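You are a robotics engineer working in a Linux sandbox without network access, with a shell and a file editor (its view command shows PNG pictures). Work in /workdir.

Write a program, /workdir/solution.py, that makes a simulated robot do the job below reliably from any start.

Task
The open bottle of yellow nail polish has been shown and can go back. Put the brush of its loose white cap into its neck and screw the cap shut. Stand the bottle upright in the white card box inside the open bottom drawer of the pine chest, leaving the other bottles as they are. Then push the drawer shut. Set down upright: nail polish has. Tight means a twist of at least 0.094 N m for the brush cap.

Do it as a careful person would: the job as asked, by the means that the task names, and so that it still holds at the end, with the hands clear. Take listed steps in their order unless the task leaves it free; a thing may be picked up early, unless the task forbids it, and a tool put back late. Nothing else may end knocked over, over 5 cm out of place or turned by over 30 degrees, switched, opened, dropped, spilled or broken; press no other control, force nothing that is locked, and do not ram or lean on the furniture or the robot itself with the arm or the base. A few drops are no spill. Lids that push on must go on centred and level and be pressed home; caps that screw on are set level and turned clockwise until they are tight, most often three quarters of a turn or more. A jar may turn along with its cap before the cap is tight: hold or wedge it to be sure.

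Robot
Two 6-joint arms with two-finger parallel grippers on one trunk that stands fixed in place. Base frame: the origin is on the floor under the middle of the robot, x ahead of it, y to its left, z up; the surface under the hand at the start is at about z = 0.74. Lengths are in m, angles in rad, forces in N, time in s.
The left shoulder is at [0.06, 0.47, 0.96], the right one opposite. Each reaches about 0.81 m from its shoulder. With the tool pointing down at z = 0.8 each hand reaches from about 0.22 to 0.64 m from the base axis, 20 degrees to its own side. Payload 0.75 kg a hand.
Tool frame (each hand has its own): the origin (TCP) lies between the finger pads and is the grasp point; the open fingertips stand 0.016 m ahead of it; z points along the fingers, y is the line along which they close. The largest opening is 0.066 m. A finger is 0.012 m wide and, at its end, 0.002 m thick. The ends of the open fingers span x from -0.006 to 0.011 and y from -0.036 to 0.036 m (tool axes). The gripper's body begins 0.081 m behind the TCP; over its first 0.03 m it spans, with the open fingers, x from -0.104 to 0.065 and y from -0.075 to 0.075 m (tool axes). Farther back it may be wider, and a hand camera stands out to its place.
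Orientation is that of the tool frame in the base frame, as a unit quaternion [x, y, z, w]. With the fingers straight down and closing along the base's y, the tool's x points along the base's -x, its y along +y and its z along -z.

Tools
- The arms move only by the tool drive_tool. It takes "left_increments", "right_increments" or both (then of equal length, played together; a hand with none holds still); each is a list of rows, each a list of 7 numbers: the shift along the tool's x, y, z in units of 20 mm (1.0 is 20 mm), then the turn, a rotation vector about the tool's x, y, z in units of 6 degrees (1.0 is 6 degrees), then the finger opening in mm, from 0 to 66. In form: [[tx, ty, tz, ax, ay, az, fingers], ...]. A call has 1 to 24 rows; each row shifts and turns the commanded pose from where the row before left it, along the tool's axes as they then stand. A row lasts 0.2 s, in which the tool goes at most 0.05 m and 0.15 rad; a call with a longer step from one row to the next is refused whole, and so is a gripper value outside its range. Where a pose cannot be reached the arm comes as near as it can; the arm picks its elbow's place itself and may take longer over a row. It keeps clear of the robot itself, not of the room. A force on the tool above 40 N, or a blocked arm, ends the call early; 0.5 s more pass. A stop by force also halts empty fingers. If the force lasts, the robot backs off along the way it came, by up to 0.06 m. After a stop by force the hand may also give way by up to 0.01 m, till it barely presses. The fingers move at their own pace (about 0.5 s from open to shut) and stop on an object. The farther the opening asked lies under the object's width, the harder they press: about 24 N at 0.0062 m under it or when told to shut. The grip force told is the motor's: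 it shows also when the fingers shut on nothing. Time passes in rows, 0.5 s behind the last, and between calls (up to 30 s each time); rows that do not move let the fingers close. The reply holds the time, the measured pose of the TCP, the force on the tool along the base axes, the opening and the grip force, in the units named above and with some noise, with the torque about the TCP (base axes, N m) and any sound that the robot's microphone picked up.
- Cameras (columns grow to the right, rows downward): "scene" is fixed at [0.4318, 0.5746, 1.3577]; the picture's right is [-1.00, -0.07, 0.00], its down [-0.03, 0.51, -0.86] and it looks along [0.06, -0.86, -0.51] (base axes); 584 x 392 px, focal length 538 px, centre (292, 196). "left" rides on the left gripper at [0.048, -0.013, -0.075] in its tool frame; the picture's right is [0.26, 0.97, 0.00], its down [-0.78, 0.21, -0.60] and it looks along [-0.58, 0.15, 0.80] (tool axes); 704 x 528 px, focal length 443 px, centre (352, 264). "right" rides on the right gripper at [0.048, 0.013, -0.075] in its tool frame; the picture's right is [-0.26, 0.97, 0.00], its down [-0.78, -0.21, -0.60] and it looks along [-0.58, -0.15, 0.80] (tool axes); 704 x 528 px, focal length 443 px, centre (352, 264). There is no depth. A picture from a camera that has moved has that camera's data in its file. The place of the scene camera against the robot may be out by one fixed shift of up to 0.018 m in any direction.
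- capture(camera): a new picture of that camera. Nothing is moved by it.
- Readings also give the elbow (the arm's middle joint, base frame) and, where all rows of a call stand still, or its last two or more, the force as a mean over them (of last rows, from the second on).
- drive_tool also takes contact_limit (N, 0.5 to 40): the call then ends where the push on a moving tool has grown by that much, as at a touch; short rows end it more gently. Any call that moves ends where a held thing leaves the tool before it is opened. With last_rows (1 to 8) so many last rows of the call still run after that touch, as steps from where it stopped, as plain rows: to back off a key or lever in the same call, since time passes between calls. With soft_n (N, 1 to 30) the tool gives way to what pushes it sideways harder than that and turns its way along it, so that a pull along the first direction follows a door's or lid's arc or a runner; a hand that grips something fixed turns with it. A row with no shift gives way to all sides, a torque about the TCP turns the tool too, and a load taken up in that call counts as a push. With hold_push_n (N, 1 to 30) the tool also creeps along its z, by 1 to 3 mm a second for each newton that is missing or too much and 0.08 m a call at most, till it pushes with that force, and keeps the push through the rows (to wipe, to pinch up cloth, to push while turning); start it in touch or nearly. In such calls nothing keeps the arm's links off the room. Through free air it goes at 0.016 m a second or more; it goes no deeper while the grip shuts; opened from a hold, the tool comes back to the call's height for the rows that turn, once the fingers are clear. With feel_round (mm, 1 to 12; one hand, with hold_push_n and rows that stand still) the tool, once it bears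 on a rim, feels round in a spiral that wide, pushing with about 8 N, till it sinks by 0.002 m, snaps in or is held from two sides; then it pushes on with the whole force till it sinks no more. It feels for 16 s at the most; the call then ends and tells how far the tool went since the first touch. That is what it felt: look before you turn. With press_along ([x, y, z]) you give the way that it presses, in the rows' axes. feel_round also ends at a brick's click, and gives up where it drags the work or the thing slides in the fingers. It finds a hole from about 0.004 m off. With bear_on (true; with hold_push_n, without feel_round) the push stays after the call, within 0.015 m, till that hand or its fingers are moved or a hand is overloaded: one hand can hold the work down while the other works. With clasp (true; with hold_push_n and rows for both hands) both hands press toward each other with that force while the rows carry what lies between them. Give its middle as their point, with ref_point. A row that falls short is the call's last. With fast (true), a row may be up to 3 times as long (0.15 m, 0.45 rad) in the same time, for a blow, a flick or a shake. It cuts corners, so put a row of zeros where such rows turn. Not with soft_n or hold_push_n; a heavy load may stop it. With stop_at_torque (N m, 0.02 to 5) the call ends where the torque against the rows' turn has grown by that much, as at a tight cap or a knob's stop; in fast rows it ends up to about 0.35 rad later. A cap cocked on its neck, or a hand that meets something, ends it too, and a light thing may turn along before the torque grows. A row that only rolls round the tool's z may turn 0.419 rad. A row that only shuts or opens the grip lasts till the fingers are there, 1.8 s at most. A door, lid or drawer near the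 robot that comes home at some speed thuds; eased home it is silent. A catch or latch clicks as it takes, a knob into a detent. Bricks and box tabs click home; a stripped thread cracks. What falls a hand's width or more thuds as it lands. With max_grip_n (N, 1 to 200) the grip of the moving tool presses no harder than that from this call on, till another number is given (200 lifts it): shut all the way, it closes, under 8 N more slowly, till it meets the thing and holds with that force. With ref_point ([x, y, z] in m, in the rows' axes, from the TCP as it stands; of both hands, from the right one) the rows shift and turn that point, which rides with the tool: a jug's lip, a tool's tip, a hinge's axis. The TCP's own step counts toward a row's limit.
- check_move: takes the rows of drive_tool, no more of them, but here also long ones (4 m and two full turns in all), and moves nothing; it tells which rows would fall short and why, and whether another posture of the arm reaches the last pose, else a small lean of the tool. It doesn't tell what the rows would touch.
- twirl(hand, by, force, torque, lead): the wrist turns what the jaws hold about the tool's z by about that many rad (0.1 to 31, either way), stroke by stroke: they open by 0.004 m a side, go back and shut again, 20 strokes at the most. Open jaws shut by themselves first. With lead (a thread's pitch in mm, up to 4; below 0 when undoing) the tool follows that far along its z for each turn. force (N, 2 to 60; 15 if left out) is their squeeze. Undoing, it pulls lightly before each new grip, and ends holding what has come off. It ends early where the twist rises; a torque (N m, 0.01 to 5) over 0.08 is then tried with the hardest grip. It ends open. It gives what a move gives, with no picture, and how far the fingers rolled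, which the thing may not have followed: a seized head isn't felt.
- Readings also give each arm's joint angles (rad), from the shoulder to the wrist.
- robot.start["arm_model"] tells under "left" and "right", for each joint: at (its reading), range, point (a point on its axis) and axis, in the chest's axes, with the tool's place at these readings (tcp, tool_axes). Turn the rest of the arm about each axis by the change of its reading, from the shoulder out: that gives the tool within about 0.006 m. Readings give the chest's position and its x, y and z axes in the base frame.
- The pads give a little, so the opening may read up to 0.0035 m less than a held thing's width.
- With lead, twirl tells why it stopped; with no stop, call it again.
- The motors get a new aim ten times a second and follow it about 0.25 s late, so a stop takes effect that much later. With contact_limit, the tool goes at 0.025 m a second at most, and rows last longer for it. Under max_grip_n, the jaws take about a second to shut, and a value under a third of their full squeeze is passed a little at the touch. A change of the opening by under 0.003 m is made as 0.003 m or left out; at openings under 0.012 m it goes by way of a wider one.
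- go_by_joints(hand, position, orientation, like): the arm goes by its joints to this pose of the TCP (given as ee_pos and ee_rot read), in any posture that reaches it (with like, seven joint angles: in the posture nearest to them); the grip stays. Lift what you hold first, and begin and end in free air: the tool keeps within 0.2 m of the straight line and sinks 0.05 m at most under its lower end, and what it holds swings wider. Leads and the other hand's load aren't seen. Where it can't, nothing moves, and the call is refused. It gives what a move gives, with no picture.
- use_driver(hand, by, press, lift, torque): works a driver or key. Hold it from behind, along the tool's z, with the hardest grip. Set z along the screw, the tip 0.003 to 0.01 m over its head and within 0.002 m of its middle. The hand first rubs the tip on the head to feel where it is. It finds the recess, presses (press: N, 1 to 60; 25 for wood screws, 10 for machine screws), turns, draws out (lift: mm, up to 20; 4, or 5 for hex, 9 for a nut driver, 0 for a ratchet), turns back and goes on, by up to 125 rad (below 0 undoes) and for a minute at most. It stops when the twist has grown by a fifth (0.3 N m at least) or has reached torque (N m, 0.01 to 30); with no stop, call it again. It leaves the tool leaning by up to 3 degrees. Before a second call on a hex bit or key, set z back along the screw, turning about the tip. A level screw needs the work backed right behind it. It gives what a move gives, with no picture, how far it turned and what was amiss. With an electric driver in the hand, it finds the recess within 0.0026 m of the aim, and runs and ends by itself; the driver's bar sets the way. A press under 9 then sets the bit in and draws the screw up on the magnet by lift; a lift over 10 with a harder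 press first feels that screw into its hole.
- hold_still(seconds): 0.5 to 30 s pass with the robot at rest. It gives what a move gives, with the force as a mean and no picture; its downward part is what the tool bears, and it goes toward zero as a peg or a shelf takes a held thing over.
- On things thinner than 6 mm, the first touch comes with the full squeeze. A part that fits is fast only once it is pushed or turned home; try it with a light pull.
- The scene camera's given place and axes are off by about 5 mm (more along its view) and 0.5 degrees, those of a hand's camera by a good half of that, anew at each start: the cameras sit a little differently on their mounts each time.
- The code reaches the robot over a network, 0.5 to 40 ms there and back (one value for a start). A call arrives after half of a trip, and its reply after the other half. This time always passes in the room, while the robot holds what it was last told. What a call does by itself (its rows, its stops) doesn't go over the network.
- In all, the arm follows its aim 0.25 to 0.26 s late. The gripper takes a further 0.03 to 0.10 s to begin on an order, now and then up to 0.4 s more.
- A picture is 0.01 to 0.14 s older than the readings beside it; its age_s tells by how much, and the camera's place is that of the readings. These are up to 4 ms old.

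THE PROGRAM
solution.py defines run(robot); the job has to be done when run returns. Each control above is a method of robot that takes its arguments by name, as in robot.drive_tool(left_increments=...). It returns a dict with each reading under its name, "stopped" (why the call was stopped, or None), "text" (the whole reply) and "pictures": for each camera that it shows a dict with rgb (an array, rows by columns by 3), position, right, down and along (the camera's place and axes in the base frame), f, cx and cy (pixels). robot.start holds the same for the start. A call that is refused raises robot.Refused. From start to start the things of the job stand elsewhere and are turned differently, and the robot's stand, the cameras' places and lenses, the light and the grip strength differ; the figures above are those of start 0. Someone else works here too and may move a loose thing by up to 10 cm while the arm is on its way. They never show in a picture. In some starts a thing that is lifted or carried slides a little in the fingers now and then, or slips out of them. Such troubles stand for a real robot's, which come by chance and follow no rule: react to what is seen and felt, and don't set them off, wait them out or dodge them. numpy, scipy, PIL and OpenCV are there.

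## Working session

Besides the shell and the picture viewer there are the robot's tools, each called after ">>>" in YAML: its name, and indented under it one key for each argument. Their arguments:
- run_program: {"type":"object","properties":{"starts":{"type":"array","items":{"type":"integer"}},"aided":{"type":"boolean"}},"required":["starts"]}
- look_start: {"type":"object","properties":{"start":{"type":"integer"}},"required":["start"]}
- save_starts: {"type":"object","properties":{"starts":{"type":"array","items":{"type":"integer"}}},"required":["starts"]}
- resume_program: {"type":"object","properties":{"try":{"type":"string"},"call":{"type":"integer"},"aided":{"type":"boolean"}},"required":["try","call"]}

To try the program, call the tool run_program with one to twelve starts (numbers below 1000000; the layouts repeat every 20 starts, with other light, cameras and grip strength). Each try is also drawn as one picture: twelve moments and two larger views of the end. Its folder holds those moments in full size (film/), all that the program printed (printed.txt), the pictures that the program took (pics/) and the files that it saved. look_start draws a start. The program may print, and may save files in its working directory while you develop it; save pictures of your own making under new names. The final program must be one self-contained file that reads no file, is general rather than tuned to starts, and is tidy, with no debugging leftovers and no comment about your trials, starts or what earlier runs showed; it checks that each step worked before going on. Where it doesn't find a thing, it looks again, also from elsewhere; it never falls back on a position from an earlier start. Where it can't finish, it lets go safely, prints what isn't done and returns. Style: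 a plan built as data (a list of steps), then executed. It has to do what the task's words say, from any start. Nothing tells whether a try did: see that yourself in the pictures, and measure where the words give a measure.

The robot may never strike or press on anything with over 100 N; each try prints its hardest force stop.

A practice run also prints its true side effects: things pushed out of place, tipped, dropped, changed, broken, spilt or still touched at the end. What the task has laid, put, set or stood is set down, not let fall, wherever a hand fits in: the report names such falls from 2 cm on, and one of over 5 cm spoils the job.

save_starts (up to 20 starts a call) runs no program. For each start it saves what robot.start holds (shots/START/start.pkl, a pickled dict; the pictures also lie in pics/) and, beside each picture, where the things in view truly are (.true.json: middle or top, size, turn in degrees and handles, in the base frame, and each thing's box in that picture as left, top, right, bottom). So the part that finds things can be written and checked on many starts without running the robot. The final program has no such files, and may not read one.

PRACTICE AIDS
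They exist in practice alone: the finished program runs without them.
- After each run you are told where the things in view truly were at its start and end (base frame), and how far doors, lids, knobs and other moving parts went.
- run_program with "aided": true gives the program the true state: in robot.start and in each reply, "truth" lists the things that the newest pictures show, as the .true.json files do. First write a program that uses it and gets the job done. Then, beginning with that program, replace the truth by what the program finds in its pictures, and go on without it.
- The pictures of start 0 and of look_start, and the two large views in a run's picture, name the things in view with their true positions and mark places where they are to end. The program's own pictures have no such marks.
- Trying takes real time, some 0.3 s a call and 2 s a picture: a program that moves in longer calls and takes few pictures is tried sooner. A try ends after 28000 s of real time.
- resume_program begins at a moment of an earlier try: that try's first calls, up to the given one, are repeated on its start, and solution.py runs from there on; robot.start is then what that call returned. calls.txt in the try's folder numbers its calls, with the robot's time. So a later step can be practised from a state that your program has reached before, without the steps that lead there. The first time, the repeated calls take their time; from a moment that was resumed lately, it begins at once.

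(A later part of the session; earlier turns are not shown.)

View /workdir/v/a.png

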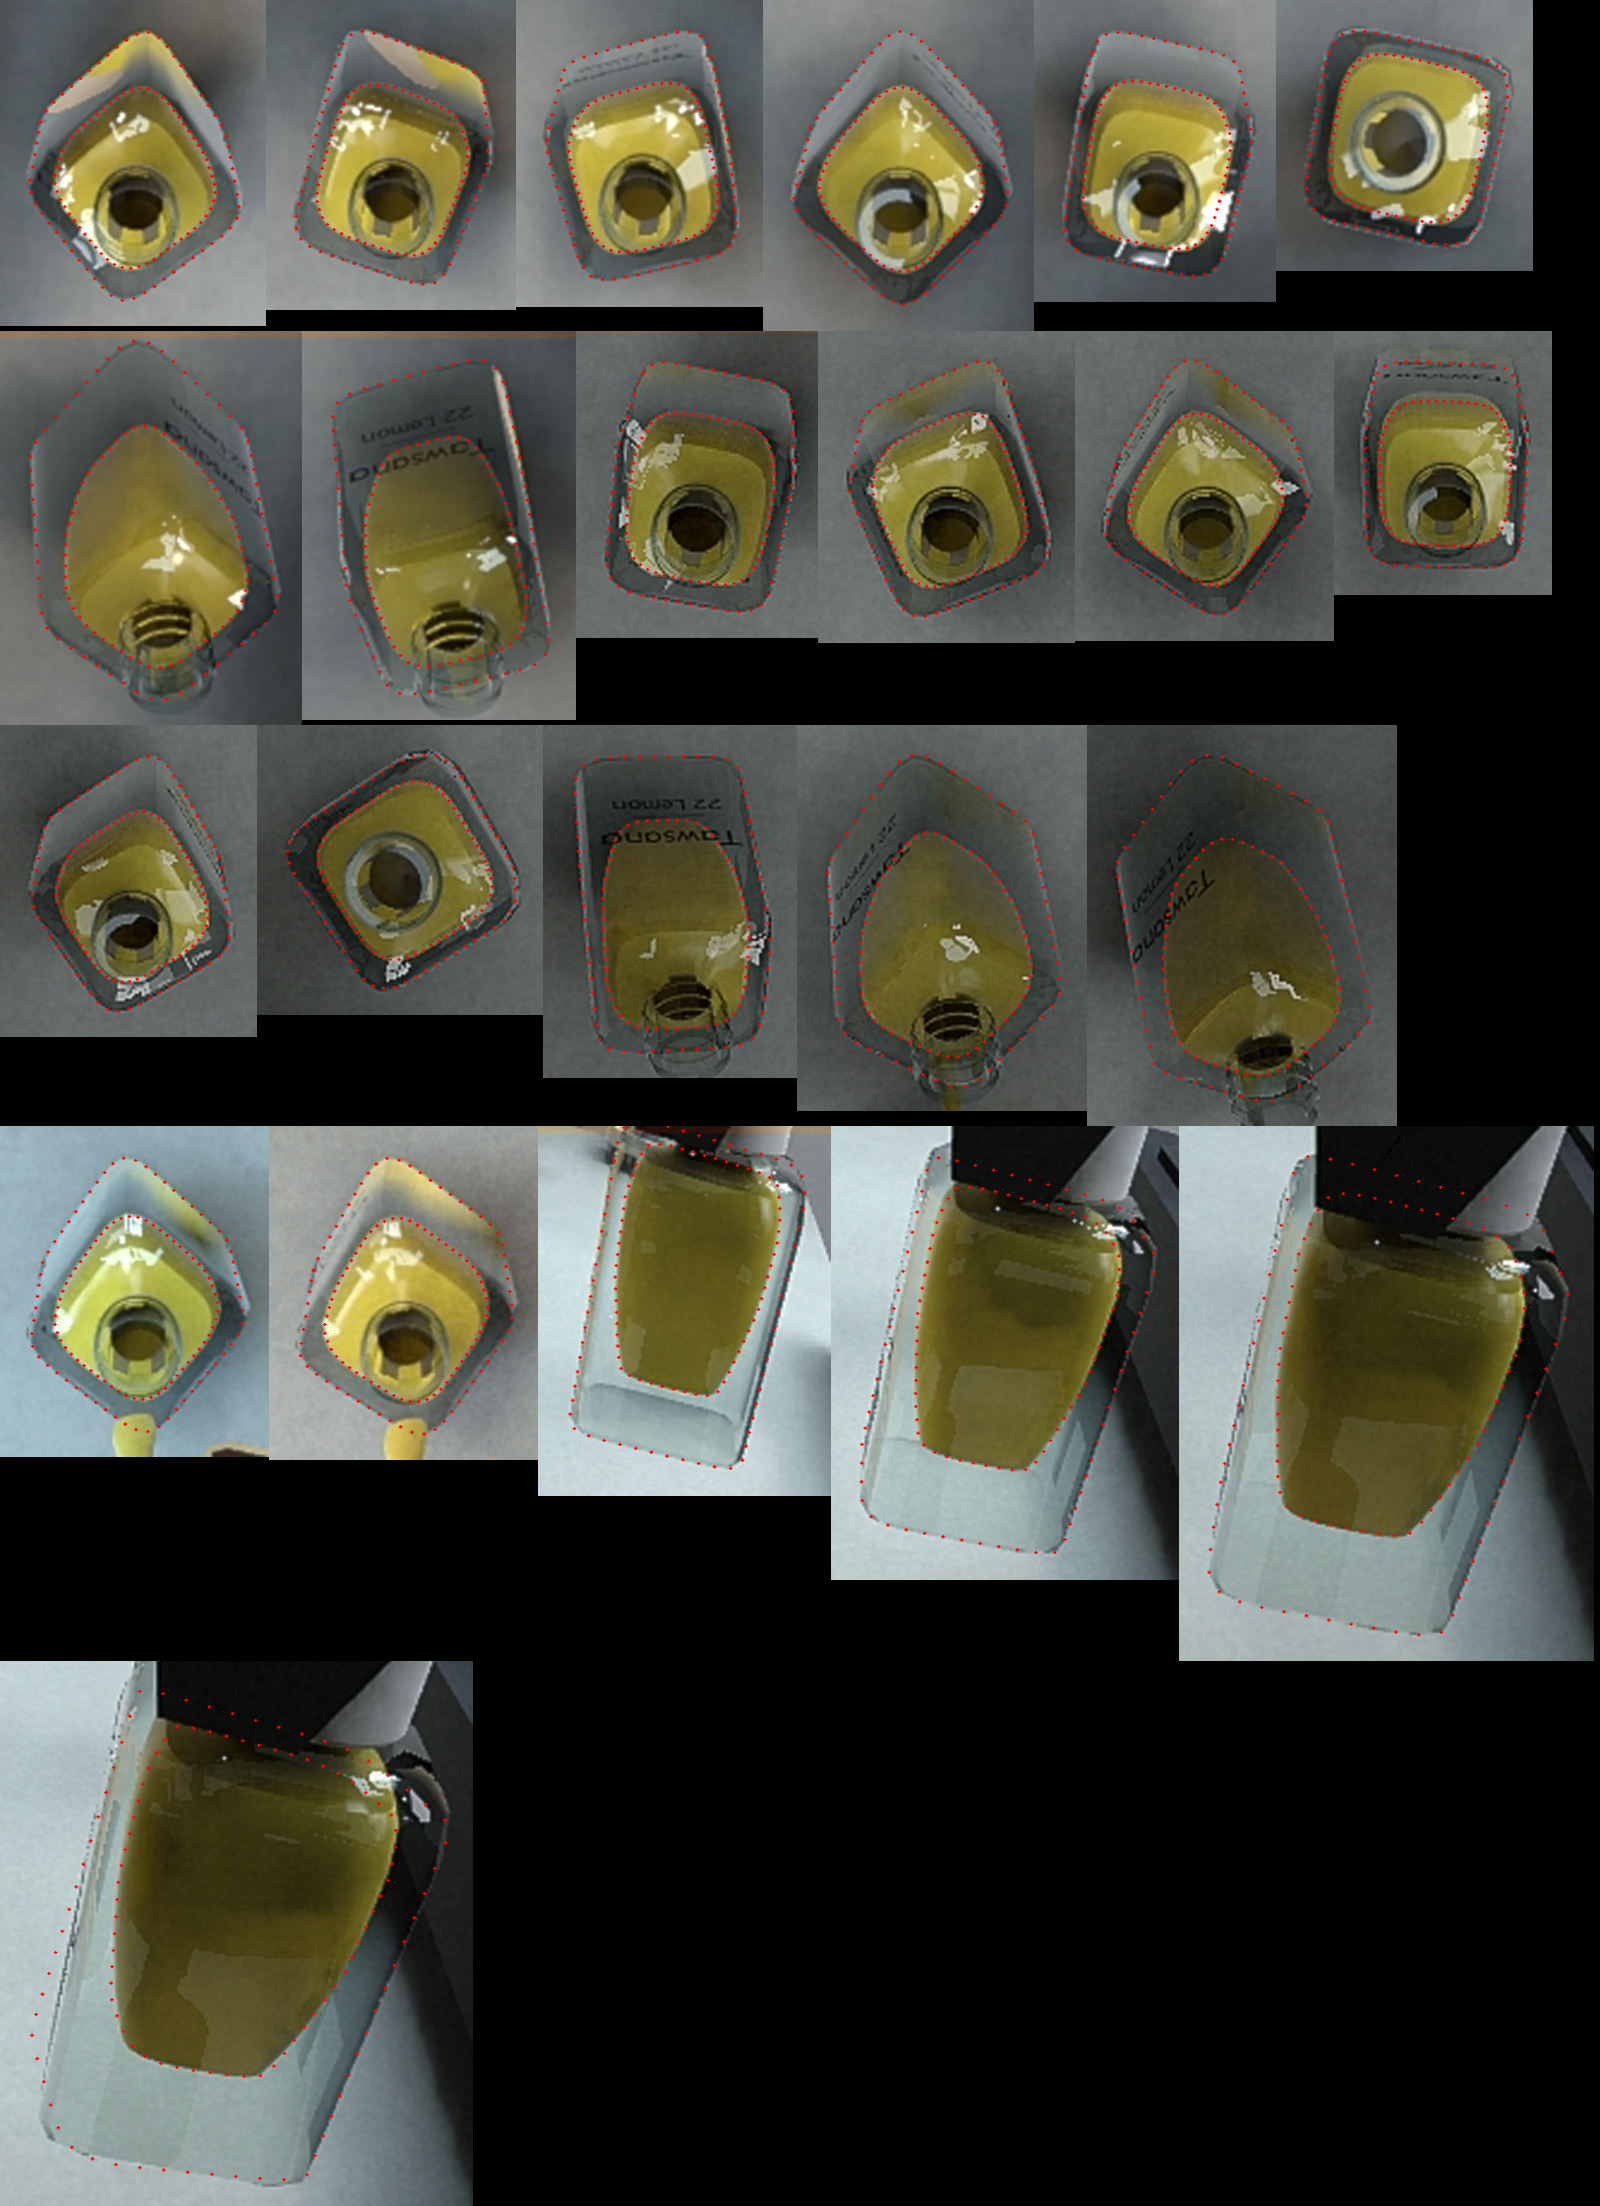

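```bash
cd /workdir && ls && cat p0_head.py p1_vision.py p2_things.py
```

```text
M.pkl
arm.py
b1.py
crops.py
dev.py
kin.py
mont.py
off.py
old
p0_head.py
p1_vision.py
p2_things.py
pics
runs
shape.pkl
shots
show.py
solution.py
start0
summ.py
v
vis.py
"""Cap the yellow nail polish, put it in the card box of the open drawer and shut the drawer.

Lengths are in mm and angles in rad, in the base frame as each arm reads it.
"""
import itertools
from collections import namedtuple

import cv2
import numpy as np
from scipy import ndimage
from scipy.spatial.transform import Rotation

UP = np.array([0.0, 0.0, 1.0])
TABLE = 740.0

Pose = namedtuple("Pose", "at axes")


class Trouble(Exception):
    """A step did not work out."""


# ---------------------------------------------------------------- geometry

def unit(vector):
    vector = np.asarray(vector, float)
    return vector / np.linalg.norm(vector, axis=-1, keepdims=True)


def turn(vector):
    return Rotation.from_rotvec(vector).as_matrix()


def rotvec(matrix):
    return Rotation.from_matrix(matrix).as_rotvec()


def upright(at, yaw=0.0):
    return Pose(np.array(at, float), turn(UP * yaw))


def down(yaw, pitch=0.0):
    """Tool axes with the fingers down; the side away from the camera faces `yaw`, and `pitch` tips the fingers that way."""
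    return turn(UP * yaw) @ turn([0, -pitch, 0]) @ np.diag([-1.0, 1.0, -1.0])


def place(pose, points):
    return pose.at + np.asarray(points, float) @ pose.axes.T


def local(pose, points):
    return (np.asarray(points, float) - pose.at) @ pose.axes


def heading(vector):
    return float(np.arctan2(vector[1], vector[0]))


def lean(pose):
    """Degrees by which a thing is off upright."""
    return float(np.degrees(np.arccos(np.clip(pose.axes[2, 2], -1, 1))))


def wrap(angle, period=2 * np.pi):
    return (angle + period / 2) % period - period / 2


def ring(radius, z, power=2.0, count=48):
    """A circle, or with a higher power a rounded square."""
    angle = np.linspace(0, 2 * np.pi, count, endpoint=False)
    flat = np.c_[np.cos(angle), np.sin(angle)]
    flat /= (np.abs(flat) ** power).sum(1, keepdims=True) ** (1 / power)
    return np.c_[radius * flat, np.full(count, z)]


def block(*spans):
    return np.array(list(itertools.product(*spans)), float)


# ---------------------------------------------------------------- fitting outlines to pictures

ANY_EDGE, DARK_INSIDE, LIGHT_INSIDE, YELLOW_INSIDE = range(4)
Fit = namedtuple("Fit", "pose score")


class View:
    """A picture with its camera's pose. `screens` are convex things that hide parts of it."""

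    def __init__(self, picture):
        self.rgb = cv2.GaussianBlur(picture["rgb"].astype(np.float32), (0, 0), 0.7)
        self.focal, self.centre = picture["f"], np.array([picture["cx"], picture["cy"]]) - 0.5
        axes = Rotation.from_matrix(np.c_[picture["right"], picture["down"], picture["along"]]).as_matrix()
        self.camera = Pose(np.array(picture["position"]) * 1000, axes)
        self.clear = np.zeros(self.rgb.shape[:2], np.uint8)
        self.clear[3:-3, 3:-3] = 1

    def pixels(self, points):
        seen = local(self.camera, points)
        return self.centre + self.focal * seen[..., :2] / np.maximum(seen[..., 2:], 1.0)

    def at_height(self, pixels, z):
        flat = (np.asarray(pixels, float) - self.centre) / self.focal
        ray = np.concatenate([flat, np.ones_like(flat[..., :1])], -1) @ self.camera.axes.T
        return self.camera.at + ray * (z - self.camera.at[2]) / ray[..., 2:]

    def sample(self, pixels, image=None):
        grid = np.asarray(pixels, np.float32).reshape(len(pixels), -1, 2)
        values = cv2.remap(self.rgb if image is None else image, grid[..., 0], grid[..., 1], cv2.INTER_LINEAR,
                           borderMode=cv2.BORDER_REPLICATE)
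        return values.reshape(*np.shape(pixels)[:-1], -1)

    def shows(self, pixels):
        return self.sample(pixels, self.clear)[..., 0] > 0

    def screen(self, points):
        """Mark the part of the picture that a convex thing hides."""
        hull = cv2.convexHull(np.round(self.pixels(points)).astype(np.int32))
        cv2.fillConvexPoly(self.clear, hull, 0)
        cv2.polylines(self.clear, [hull], True, 0, 6)

    def curve(self, points, count, kind=ANY_EDGE):
        """Marks along a line in space: points, normals in the picture (to the left of its way) and kind of edge."""
        points = np.asarray(points, float)
        steps = np.diff(self.pixels(points), axis=0)
        length = np.linalg.norm(steps, axis=1) + 1e-9
        along = (np.arange(count) + 0.5) / count * length.sum()
        i = np.searchsorted(np.cumsum(length), along)
        part = 1 + (along - np.cumsum(length)[i]) / length[i]
        return (points[i] + part[:, None] * (points[i + 1] - points[i]),
                steps[i][:, ::-1] * [1, -1] / length[i, None], np.full(count, kind))

    def silhouette(self, cloud, count, kind=ANY_EDGE):
        hull = cv2.convexHull(self.pixels(cloud).astype(np.float32), returnPoints=False).ravel()
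        return self.curve(cloud[np.r_[hull, hull[0]]], count, kind)


def joined(*marks):
    return tuple(np.concatenate(part) for part in zip(*marks))


def contrast(change, kinds):
    """How well a change of colour, from inside to outside, suits each kind of edge."""
    light = change.mean(-1)
    yellow = change[..., 2] - change[..., :2].mean(-1)
    return np.choose(kinds, [np.sqrt((change ** 2).mean(-1)), light, -light, yellow]).clip(0)


def find_edges(view, pixels, normals, kinds, reach):
    """How far along its normal the edge of each mark lies, and how clear it is (0 to 1)."""
    way = np.arange(-reach - 1, reach + 1.01, 0.5)
    line = pixels[:, None] + way[:, None] * normals[:, None]
    profile = sum(view.sample(line + aside * (normals[:, ::-1] * [1, -1])[:, None]) for aside in (-1, 0, 1)) / 3
    slope, way = contrast(profile[:, 2:] - profile[:, :-2], kinds[:, None]), way[2:-2]
    before, here, after = slope[:, :-2], slope[:, 1:-1], slope[:, 2:]
    peaks = here * ((here >= before) & (here >= after) & view.shows(line[:, 2:-2]))
    best = np.arange(len(pixels)), np.argmax(peaks * np.exp(-0.5 * (way / reach) ** 2), 1)
    bend = np.minimum(before[best] - 2 * here[best] + after[best], -1e-6)
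    return way[best[1]] + 0.25 * np.clip((before[best] - after[best]) / bend, -1, 1), np.minimum(peaks[best] / 5, 1)


def refine(view, outline, guess, spread, reaches=(6, 4, 3, 2, 2)):
    """Fit a thing's outline to the picture. `spread` tells how far the guess may be off: in x, y, z and about them."""
    pose, stiff = guess, 1 / np.array(spread, float) ** 2
    for reach in reaches:
        points, normals, kinds = outline(view, pose)
        pixels, seen = view.pixels(points), local(view.camera, points)
        offset, weight = find_edges(view, pixels, normals, kinds, reach)
        grad = np.c_[normals, -(normals * seen[:, :2]).sum(1) / seen[:, 2]] * view.focal / seen[:, 2:] @ view.camera.axes.T
        jac = np.c_[grad, np.cross(points - pose.at, grad)]
        gone = np.r_[pose.at - guess.at, rotvec(pose.axes @ guess.axes.T)]
        step = np.zeros(6)
        for scale in np.geomspace(reach, max(0.4, reach / 6), 5):
            trust = weight / (1 + ((offset - jac @ step) / scale) ** 2)
            step = np.linalg.solve(jac.T * trust @ jac + np.diag(stiff), jac.T * trust @ offset - stiff * gone)
        pose = Pose(pose.at + step[:3], turn(step[3:]) @ pose.axes)
    shown = view.shows(pixels)
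    return Fit(pose, float((weight * (abs(offset - jac @ step) < 1))[shown].sum() / max(shown.sum(), 0.3 * len(shown))))


def slide(view, outline, pose, reach, step=2):
    """The pose, shifted across the view by up to `reach` pixels to where its outline fits best."""
    points, normals, kinds = outline(view, pose)
    shifts = block(*[np.arange(-reach, reach + 0.1, step)] * 2)
    pixels, soft = view.pixels(points) + shifts[:, None], cv2.GaussianBlur(view.rgb, (0, 0), 0.6 * step)
    change = view.sample(pixels + 0.75 * step * normals, soft) - view.sample(pixels - 0.75 * step * normals, soft)
    shown = view.shows(pixels)
    score = ((contrast(change, kinds) / 12).clip(0, 1) * shown).sum(1) / np.maximum(shown.sum(1), 0.5 * len(points))
    return Pose(view.at_height(view.pixels(pose.at) + shifts[np.argmax(score)], pose.at[2]), pose.axes)


def finger_clouds(opening):
    """Corners of the two fingers in the tool's frame."""
    corners = np.array([[8.2, 0, 16], [-1.65, 0, 16], [8.2, 1.83, 16], [-1.65, 1.83, 16],
                        [20, 0, -44], [20, 27.7, -44], [-19.3, 4.8, -34], [-19.3, 23, -34]])
    return [(corners + [0, opening / 2, 0]) * [1, side, 1] for side in (-1, 1)]
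```

```bash
cd /workdir && cat arm.py dev.py off.py
```

```text
UP = np.array([0.0, 0.0, 1.0])
JOINTS = [0, 1, 3, 4, 5, 6]


class Trouble(Exception):
    """A step did not work out."""


def turn(vector):
    return Rot.from_rotvec(vector).as_matrix()


def rotvec(matrix):
    return Rot.from_matrix(matrix).as_rotvec()


def down(yaw=0.0, pitch=0.0):
    """Tool axes with the fingers down; the side away from the camera faces `yaw`, and `pitch` tips the fingers that way."""
    return turn([0, 0, yaw]) @ turn([0, -pitch, 0]) @ np.diag([-1.0, 1.0, -1.0])


class Chain:
    """Kinematics of one arm."""

    def __init__(self, start, hand):
        model, origin = start["arm_model"][hand], np.array(start["chest position"]) * 1000
        self.rest = np.array(model["at"])[JOINTS]
        self.points = np.array(model["point"])[JOINTS] * 1000 + origin
        self.axes = unit(np.array(model["axis"])[JOINTS])
        self.low, self.high = np.array(model["range"])[JOINTS].T
        self.tcp = np.array(model["tcp"]) * 1000 + origin
        self.tool = Rot.from_matrix(np.array(model["tool_axes"]).T).as_matrix()

    def forward(self, q):
        """Place, axes and Jacobian of the tool."""
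        rot, shift, axes, points = np.eye(3), np.zeros(3), [], []
        for axis, point, step in zip(self.axes, self.points, Rot.from_rotvec(self.axes * (q - self.rest)[:, None]).as_matrix()):
            axes.append(rot @ axis)
            points.append(rot @ point + shift)
            shift = rot @ (point - step @ point) + shift
            rot = rot @ step
        p, axes = rot @ self.tcp + shift, np.array(axes)
        return p, rot @ self.tool, np.vstack([np.cross(axes, p - np.array(points)).T, axes.T])

    def inverse(self, p, rot, q):
        """The joint angles near `q` for a pose, and by how much they miss it."""
        q, weight = np.array(q, float), np.array([1, 1, 1, 200, 200, 200.0])
        for _ in range(40):
            at, axes, jac = self.forward(q)
            miss = np.r_[p - at, rotvec(rot @ axes.T)] * weight
            if np.abs(miss).max() < 0.01:
                break
            jac = jac * weight[:, None]
            step = np.linalg.solve(jac.T @ jac + np.eye(6), jac.T @ miss)
            q = np.clip(q + step * min(1, 0.3 / np.abs(step).max()), self.low, self.high)
        return q, np.linalg.norm(miss)


class Arm:
    """One arm. A joint only moves once its command leads it by enough to beat its friction; these leads are learnt and fed forward."""

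    LEAD = np.array([[-3.5, 3.5], [-28, 8], [-9, 11], [-6, 6], [-7, 4], [-5, 5]]) * 1e-3
    PLAY = np.array([2.2, 12, 6.5, 4.5, 4, 6]) * 1e-3
    RISK = np.array([0.15, 0.5, 0.25, 0.2, 0.15, 0.2]) ** 2
    STIFFNESS = np.array([150, 150, 150, 20, 20, 10]) * 1e3

    def __init__(self, robot, hand):
        self.robot, self.hand, self.chain = robot, hand, Chain(robot.start, hand)
        self.skew = np.eye(3)
        self.lead = self.LEAD.copy()
        self.read(robot.start)
        self.aim, self.grip = None, min(self.width, 66.0)
        view = View(robot.start["pictures"][hand])
        self.lens_axes = self.chain.tool.T @ view.axes
        self.lens = self.read_axes.T @ (view.pos - self.p)

    def read(self, reply):
        get = lambda name: np.array(reply[f"{self.hand}_{name}"])
        self.p, self.read_axes = get("ee_pos") * 1000, Rot.from_quat(get("ee_rot")).as_matrix()
        self.q = self.chain.inverse(self.p, self.read_axes, get("joint angles")[JOINTS])[0]
        self.width, self.force, self.torque = float(get("grip_width")) * 1000, get("ft_force"), get("torque")
        self.reply = reply

    @property
    def axes(self):
        """The tool's axes, corrected for what the pictures have told about the wrist's skew."""
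        return self.skew @ self.read_axes

    def wait(self, seconds=0.5):
        self.read(self.robot.hold_still(seconds=seconds))

    def sync(self):
        """Make the commanded pose known, without moving."""
        self.aim = self.chain.forward(self.q + self.lead.mean(1))[:2]
        self.read(self.robot.go_by_joints(hand=self.hand, position=(self.aim[0] / 1000).tolist(),
                                          orientation=Rot.from_matrix(self.aim[1]).as_quat().tolist(),
                                          like=np.insert(self.q, 2, 0.0).tolist()))

    def send(self, commands, **options):
        """Command these joint angles, one set a row. Returns why the arm was stopped, if it was."""
        if self.aim is None:
            self.sync()
        rows = []
        for q in commands:
            (p0, rot0), (p, rot) = self.aim, self.chain.forward(q)[:2]
            spin = rotvec(rot0.T @ rot)
            n = int(max(1, np.ceil(np.linalg.norm(p - p0) / 45), np.ceil(np.linalg.norm(spin) / 0.145)))
            for i in range(n):
                shift = (rot0 @ turn(spin * i / n)).T @ (p - p0) / n
                rows.append([*(shift / 20).tolist(), *(np.degrees(spin / n) / 6).tolist(), float(self.grip)])
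            self.aim = p, rot
        for i in range(0, len(rows), 24):
            self.read(self.robot.drive_tool(**{f"{self.hand}_increments": rows[i:i + 24]}, **options))
            if self.reply["stopped"]:
                self.aim = None
                return self.reply["stopped"]
        return None

    def solve(self, p, axes):
        """Joint angles for a pose, or None where it is out of reach."""
        rot = self.skew.T @ axes
        seed = self.q.copy()
        seed[0] = np.arctan2(*(np.asarray(p) - self.chain.points[0])[1::-1])
        roll = seed[0] - np.arctan2(-rot[0, 1], rot[1, 1])
        seed[1:] = [0.5, 1.2, 0, 1.4, (roll + np.pi) % (2 * np.pi) - np.pi]
        for start in (self.q, seed):
            q, miss = self.chain.inverse(np.asarray(p, float), rot, start)
            if miss < 0.3:
                return q
        return None

    def glide(self, p, axes, pace=25, **options):
        """Go along a straight line, `pace` mm a row."""
        p0, q0, q1 = self.p, self.q, self.solve(p, axes)
        if q1 is None:
            raise Trouble(f"the {self.hand} hand does not reach {np.round(p)}")
        n = int(max(1, np.ceil(np.linalg.norm(p - p0) / pace), np.ceil(np.abs(q1 - q0).max() / 0.13)))
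        path = [q0]
        for t in np.arange(1, n + 1) / n:
            q = q0 + (q1 - q0) * t
            path.append(self.chain.inverse(p0 + (p - p0) * t, self.chain.forward(q)[1], q)[0])
        steps = np.diff(path, axis=0)
        leads = [self.lead_for(step * n) for step in steps]
        commands = [q0 + leads[0]] + [q + lead for q, lead in zip(path[1:], leads)]
        stop = self.send(commands + [commands[-1]] * 2 + [q1 + self.lead.mean(1)], **options)
        if not stop:
            self.learn(np.where(abs(steps[-1]) > 0.002, steps[-1], 0), q1 - self.q, np.zeros(6, bool), 0.5)
        return stop

    def lead_for(self, step):
        return np.where(abs(step) > 0.001, self.lead[range(6), (step > 0).astype(int)], self.lead.mean(1))

    def learn(self, step, short, stuck, gain):
        more = np.sign(step) * (0.2 * self.PLAY + np.minimum(abs(step), 0.4 * self.PLAY))
        self.lead[range(6), (step > 0).astype(int)] += (step != 0) * np.where(stuck, more, gain * np.clip(short, -self.PLAY, self.PLAY))
        self.lead = np.clip(self.lead, self.LEAD - 2 * self.PLAY[:, None], self.LEAD + 2 * self.PLAY[:, None])

    def settle(self, p, axes, across=0.5, along=1.5, degrees=0.7, tries=12):
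        """Nudge as few joints as will do, until the tool is within these bounds of the pose."""
        rot, angle = self.skew.T @ axes, np.radians(degrees)
        weight = 1 / np.array([across, across, along, angle, angle, 3 * angle])
        for attempt in range(tries + 1):
            miss = np.r_[p - self.p, rotvec(rot @ self.read_axes.T)] * weight
            if max(np.hypot(*miss[:2]), abs(miss[2]), np.hypot(*miss[3:5]), abs(miss[5])) < 1:
                return True
            if attempt == tries:
                return False
            q, jac = self.q, self.chain.forward(self.q)[2] * weight[:, None]
            best, step = np.inf, None
            for used in map(np.array, list(itertools.product([False, True], repeat=6))[1:]):
                trial = np.zeros(6)
                trial[used] = np.linalg.lstsq(jac[:, used], miss, rcond=1e-4)[0]
                cost = ((jac @ trial - miss) ** 2).sum() / 4 + self.RISK[used].sum()
                if cost < best:
                    best, step = cost, trial
            kick = q + step + self.lead_for(np.sign(step))
            if self.send([kick] * 3 + [q + step + self.lead.mean(1)]):
                return False
            moved = self.q - q
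            self.learn(step, step - moved, np.sign(step) * moved < 0.3 * abs(step), 0.6)

    def fingers(self, opening, rows=4, **options):
        self.grip = opening
        return self.send([self.q + self.lead.mean(1)] * rows, **options)

    def pushing(self, q, force):
        """The command that holds the joints at `q` while the tool pushes with this force."""
        return q + self.lead.mean(1) + self.chain.forward(q)[2][:3].T @ force / self.STIFFNESS

    def look(self):
        self.wait()
        view = View(self.robot.capture(camera=self.hand)["pictures"][self.hand])
        view.axes = self.skew @ view.axes
        view.tool, view.tcp = view.axes @ self.lens_axes.T, self.p
        view.pos = self.p + view.tool @ self.lens
        return view
import pickle,sys,copy
np.set_printoptions(precision=2,suppress=True,linewidth=200)
LOG=[];NCALL=[0]
_look=Arm.look
def look(s,tag=None):
    v=_look(s);tag=tag or sys._getframe(1).f_code.co_name;r=s.robot.last;v.truth=r.get('truth')
    LOG.append(dict(tag=f'{tag}.{len(LOG)}',hand=s.hand,pic=r['pictures'][s.hand],pos=v.pos,axes=v.axes,tool=v.tool,tcp=s.p,E=s.skew,truth=v.truth,width=s.width,q=s.q,cam=s.lens,clock=s.reply['clock']))
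    return v
Arm.look=look
_settle=Arm.settle
def settle(s,p,axes,*a,**k):
    n=NCALL[0];ok=_settle(s,p,axes,*a,**k);print('  settle',NCALL[0]-n,ok,p-s.p,(s.lead.ravel()*1000).round().astype(int));return ok
Arm.settle=settle
class Spy:
    def __init__(s,r): s.r=r;s.start=r.start;s.Refused=r.Refused;s.last=r.start
    def __getattr__(s,n):
        def f(**k):
            s.last=getattr(s.r,n)(**k);NCALL[0]+=1
            if s.last.get('stopped'): print('STOP',s.last['stopped'][:150])
            return s.last
        return f
def keep(*arms):
    pickle.dump([{k:(v.__dict__ if k=='chain' else v) for k,v in A.__dict__.items() if k not in('robot','reply')} for A in arms],open(f'arm{NCALL[0]}.pkl','wb'));print('KEPT at call',NCALL[0])
def revive(robot,path):
    out=[]
    for d in pickle.load(open(f'/workdir/runs/{path}','rb')):
        R=Arm.__new__(Arm);R.__dict__.update(d);R.chain=Chain.__new__(Chain);R.chain.__dict__.update(d['chain']);R.robot=robot;R.read(robot.start);R.aim=None;out.append(R)
    return out
def yaws(r):
    t=tr(r['truth']);return (t[1][1]-t[0][1])%360 if len(t)==2 else None
def run(robot):
    try: main(Spy(robot))
    finally: pickle.dump(LOG,open('log.pkl','wb'))
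# offline helpers
import pickle,json,sys
for f in('p0_head.py','p1_vision.py','p2_things.py'):
    try: exec(open('/workdir/'+f).read())
    except FileNotFoundError: pass
np.set_printoptions(precision=2,suppress=True,linewidth=200)
def load(run,tags=()):
    out=[]
    for e in pickle.load(open(f'/workdir/runs/{run}/log.pkl','rb')):
        if not tags or any(e['tag'].startswith(t) for t in tags):
            v=View(e['pic']);v.camera=Pose(e['pos'],e['axes']);v.tag=e['tag'];v.truth=e['truth'];v.tool=Pose(e['tcp'],e['tool']);v.width=e['width'];v.e=e;v.raw=e['pic']['rgb'];v.run=run
            if 'finger_clouds' in globals():
                for c in finger_clouds(v.width): v.screen(place(v.tool,c))
            out.append(v)
    return out
def truth(T,name):
    o=[o for o in T or [] if o['name']==name and 'centre' in o and o['centre'][0]<450e-3 and abs(o['centre'][1])<0.3]
    return o[0] if o else None
def draw(view,ptsets,box=None,zoom=4,text=''):
    allp=np.vstack(ptsets)
    if box is None: box=np.r_[allp.min(0)-12,allp.max(0)+12].astype(int)
    x0,y0,x1,y1=box; x0=int(np.clip(x0,0,690));y0=int(np.clip(y0,0,510));x1=max(x1,x0+10);y1=max(y1,y0+10)
    raw=view.raw.copy();raw[view.clear==0]=raw[view.clear==0]*[1,1,0.8]+[25,0,0]*(raw[view.clear==0].max(1,keepdims=True)<200)
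    im=cv2.resize(raw[y0:y1,x0:x1],None,fx=zoom,fy=zoom,interpolation=cv2.INTER_CUBIC if zoom>=1 else cv2.INTER_AREA).copy()
    for P,col in zip(ptsets,[(255,0,0),(0,255,0),(0,80,255),(255,0,255)]*5):
        for p in np.clip(P,-3000,3000): cv2.circle(im,(int(((p[0]-x0+.5)*zoom-.5)*8),int(((p[1]-y0+.5)*zoom-.5)*8)),8,col,-1,cv2.LINE_AA,3)
    cv2.putText(im,text,(2,12),0,0.45,(255,255,0),1)
    return im
def sheet(ims,fn='/workdir/v/a.png',W=1600):
    rows=[];cur=[];w=0
    for im in ims:
        if w+im.shape[1]>W and cur: rows.append(cur);cur=[];w=0
        cur.append(im);w+=im.shape[1]
    rows.append(cur)
    out=np.zeros((sum(max(i.shape[0] for i in r) for r in rows),max(W,max(i.shape[1] for i in ims)),3),np.uint8);y=0
    for r in rows:
        x=0
        for i in r: out[y:y+i.shape[0],x:x+i.shape[1]]=i;x+=i.shape[1]
        y+=max(i.shape[0] for i in r)
    cv2.imwrite(fn,out[...,::-1])
```

```bash
cd /workdir && cat old/tmp.py; cat b1.py
```

```text
def finger_outline(view,w):
    out=[]
    for s in(-1,1):
        A=np.array([8.2,s*w/2,16]);B=np.array([-1.65,s*w/2,16]);C=A+[0,s*1.83,0]
        for a,b,n in((C+[3.91,s*8.61,-20],C,14),(A,B,12),(B,B+[-7.07,s*1.91,-20],14)):
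            u,nr=seg(view,a,b,n);out.append((u,nr*-s))
    return join(out,1)
def calibrate(arm):
    v=arm.look();v.axes=arm.lens_axes
    def fn(x):
        v.pos=x;return finger_outline(v,arm.width)
    x,q,r=fit([(v,fn)],arm.lens,[30,20,10,5,3,2]);print('cal',arm.hand,x,q,r);arm.lens=x
CAP=(8.42,8.5,26.8)
def cap_outline(v,x):
    r0,r1,h=CAP
    top=x[:3];ax=unit([x[3],x[4],1]);bot=top-ax*h
    fl,a,e1,e2=flanks(v,top,bot,r0,r1,12)
    return join(fl+[arc(v,top,e1,e2,r0,np.linspace(0,6.28,48,endpoint=False)),arc(v,bot,e1,e2,r1,np.linspace(-.9,.9,24)*a)])
def fit_cap(v,top,reach):
    fn=lambda x:cap_outline(v,x)
    x=np.r_[top,0,0];sh,sc=slide(v,*fn(x),reach)
    x[:3]=v.at_height(v.px(x[:3])+sh,top[2])
    x,q,rr=fit([(v,fn)],x,[6,4,3,2,2])
    print('cap',x*[1,1,1,57.3,57.3],'%.2f %.2f %.2f'%(sc,q,rr),'rel',v.tool.T@(x[:3]-v.tcp))
    return x[:3],unit([x[3],x[4],1]),q
def level(arm,top,axis):
    r=turn(np.cross(axis,UP));arm.skew=r@arm.skew
    return arm.p+r@(top-arm.p)
def truth(T,name):
    o=[o for o in T or [] if o['name']==name and 'centre' in o and o['centre'][0]<450e-3 and o['centre'][1]<0.3 and o['centre'][1]>-0.3]
    return o[0] if o else None
def tr(T): 
    return [(o['centre'],o['yaw'],o['tilt']) for o in(truth(T,'nail polish bottle'),truth(T,'brush cap')) if o]
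def brief(r,h='right'):
    return ' | '.join(l for l in r['text'].split('\n') if not l.startswith(('left','right','chest')))+f" p{np.array(r[h+'_ee_pos'])*1000} F{r[h+'_ft_force']} T{r[h+'_torque']} w{r[h+'_grip_width']} g{r[h+'_grasp_force']} q6 {r[h+'_joint angles'][6]} {tr(r.get('truth'))}"
from off import *
from scipy.optimize import least_squares
from scipy.interpolate import PchipInterpolator as PI
V=load('018_start4',['y','p'])+load('018_start0',['y','p'])+load('011_start7',['b0'])+load('010_start8',['b0'])+load('017_start7',['l80','l40','l15','l0'])
del V[8]
# shape: core z0, a at knots, top z, power ; glass half, power, height
def core(s):
    z=np.array([s[0],s[0]+2,(s[0]+s[1])/2,s[1]-3,s[1],s[1]+s[2]]);return np.vstack([ring(a,zz,s[9]) for a,zz in zip(s[3:9],z)])
def glass(s): return np.vstack([ring(s[10]+s[13],0.3,s[11]),ring(s[10],s[12],s[11])])
S=np.array([9.5,36.2,2.8,6.4,7.6,10.1,10.6,10.0,7.5,4,12.7,6.5,38.5,0.3])
def out(s,g=True):
    def f(v,p):
        a=v.silhouette(place(p,core(s)),60,YELLOW_INSIDE)
        return joined(a,v.silhouette(place(p,glass(s)),60)) if g else a
    return f
P=[]
for v in V:
    b=truth(v.truth,'nail polish bottle') or dict(centre=[.301,-.004,.909],yaw=90)
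    p=upright(np.array(b['centre'])*1000-[0,0,25],np.radians(b['yaw']));v.p0=p
    p=slide(v,out(S,0),p,60);p=refine(v,out(S,0),p,[9,9,9,.03,.03,.06],[12,10,8,6,4,3]).pose;P.append(p)
def hullidx(v,cloud,count):
    h=cv2.convexHull(v.pixels(cloud).astype(np.float32),returnPoints=False).ravel();h=np.r_[h,h[0]]
    st=np.diff(v.pixels(cloud[h]),axis=0);L=np.linalg.norm(st,axis=1)+1e-9;al=(np.arange(count)+.5)/count*L.sum();i=np.searchsorted(np.cumsum(L),al);t=1+(al-np.cumsum(L)[i])/L[i]
    return h[i],h[i+1],t[:,None],st[i][:,::-1]*[1,-1]/L[i,None]
for reach in(8,6,5,4,3,3,2,2,2):
    T=[];sc=max(.5,reach/4)
    for v,p in zip(V,P):
        t=[]
        for fn,kind in((core,YELLOW_INSIDE),(glass,ANY_EDGE)):
            c=place(p,fn(S));i,j,f,n=hullidx(v,c,60);u=v.pixels(c[i]*(1-f)+c[j]*f);o,w=find_edges(v,u,n,np.full(60,kind),reach);t.append((i,j,f,n,u+o[:,None]*n,w))
        T.append(t)
    def res(x):
        s=x[:14];C=core(s),glass(s);r=[(s-S)*3,[(s[10]+s[13]/2-12.8)*300]]
        for k,(v,p) in enumerate(zip(V,P)):
            d=x[14+6*k:20+6*k];q=Pose(p.at+d[:3],turn(d[3:])@p.axes)
            for c,(i,j,f,n,u,w) in zip(C,T[k]): e=((v.pixels(place(q,c[i]*(1-f)+c[j]*f))-u)*n).sum(1);r.append(np.sign(e)*sc*np.sqrt(np.log1p((e/sc)**2))*w)
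            r.append(rotvec(q.axes@v.p0.axes.T)/[.06,.06,.1]*0.5)
        return np.concatenate(r)
    x=least_squares(res,np.r_[S,np.zeros(6*len(V))],x_scale='jac',max_nfev=6).x
    S=x[:14];P=[Pose(p.at+x[14+6*k:17+6*k],turn(x[17+6*k:20+6*k])@p.axes) for k,p in enumerate(P)]
    print(S,np.median(abs(res(x))))
for v,p in zip(V,P): print(v.run,v.tag,p.at-v.p0.at,np.degrees(rotvec(p.axes@v.p0.axes.T)))
pickle.dump((S,P),open('shape.pkl','wb'))
sheet([draw(v,[v.pixels(out(S)(v,p)[0])],zoom=2.4) for v,p in zip(V,P)])
```

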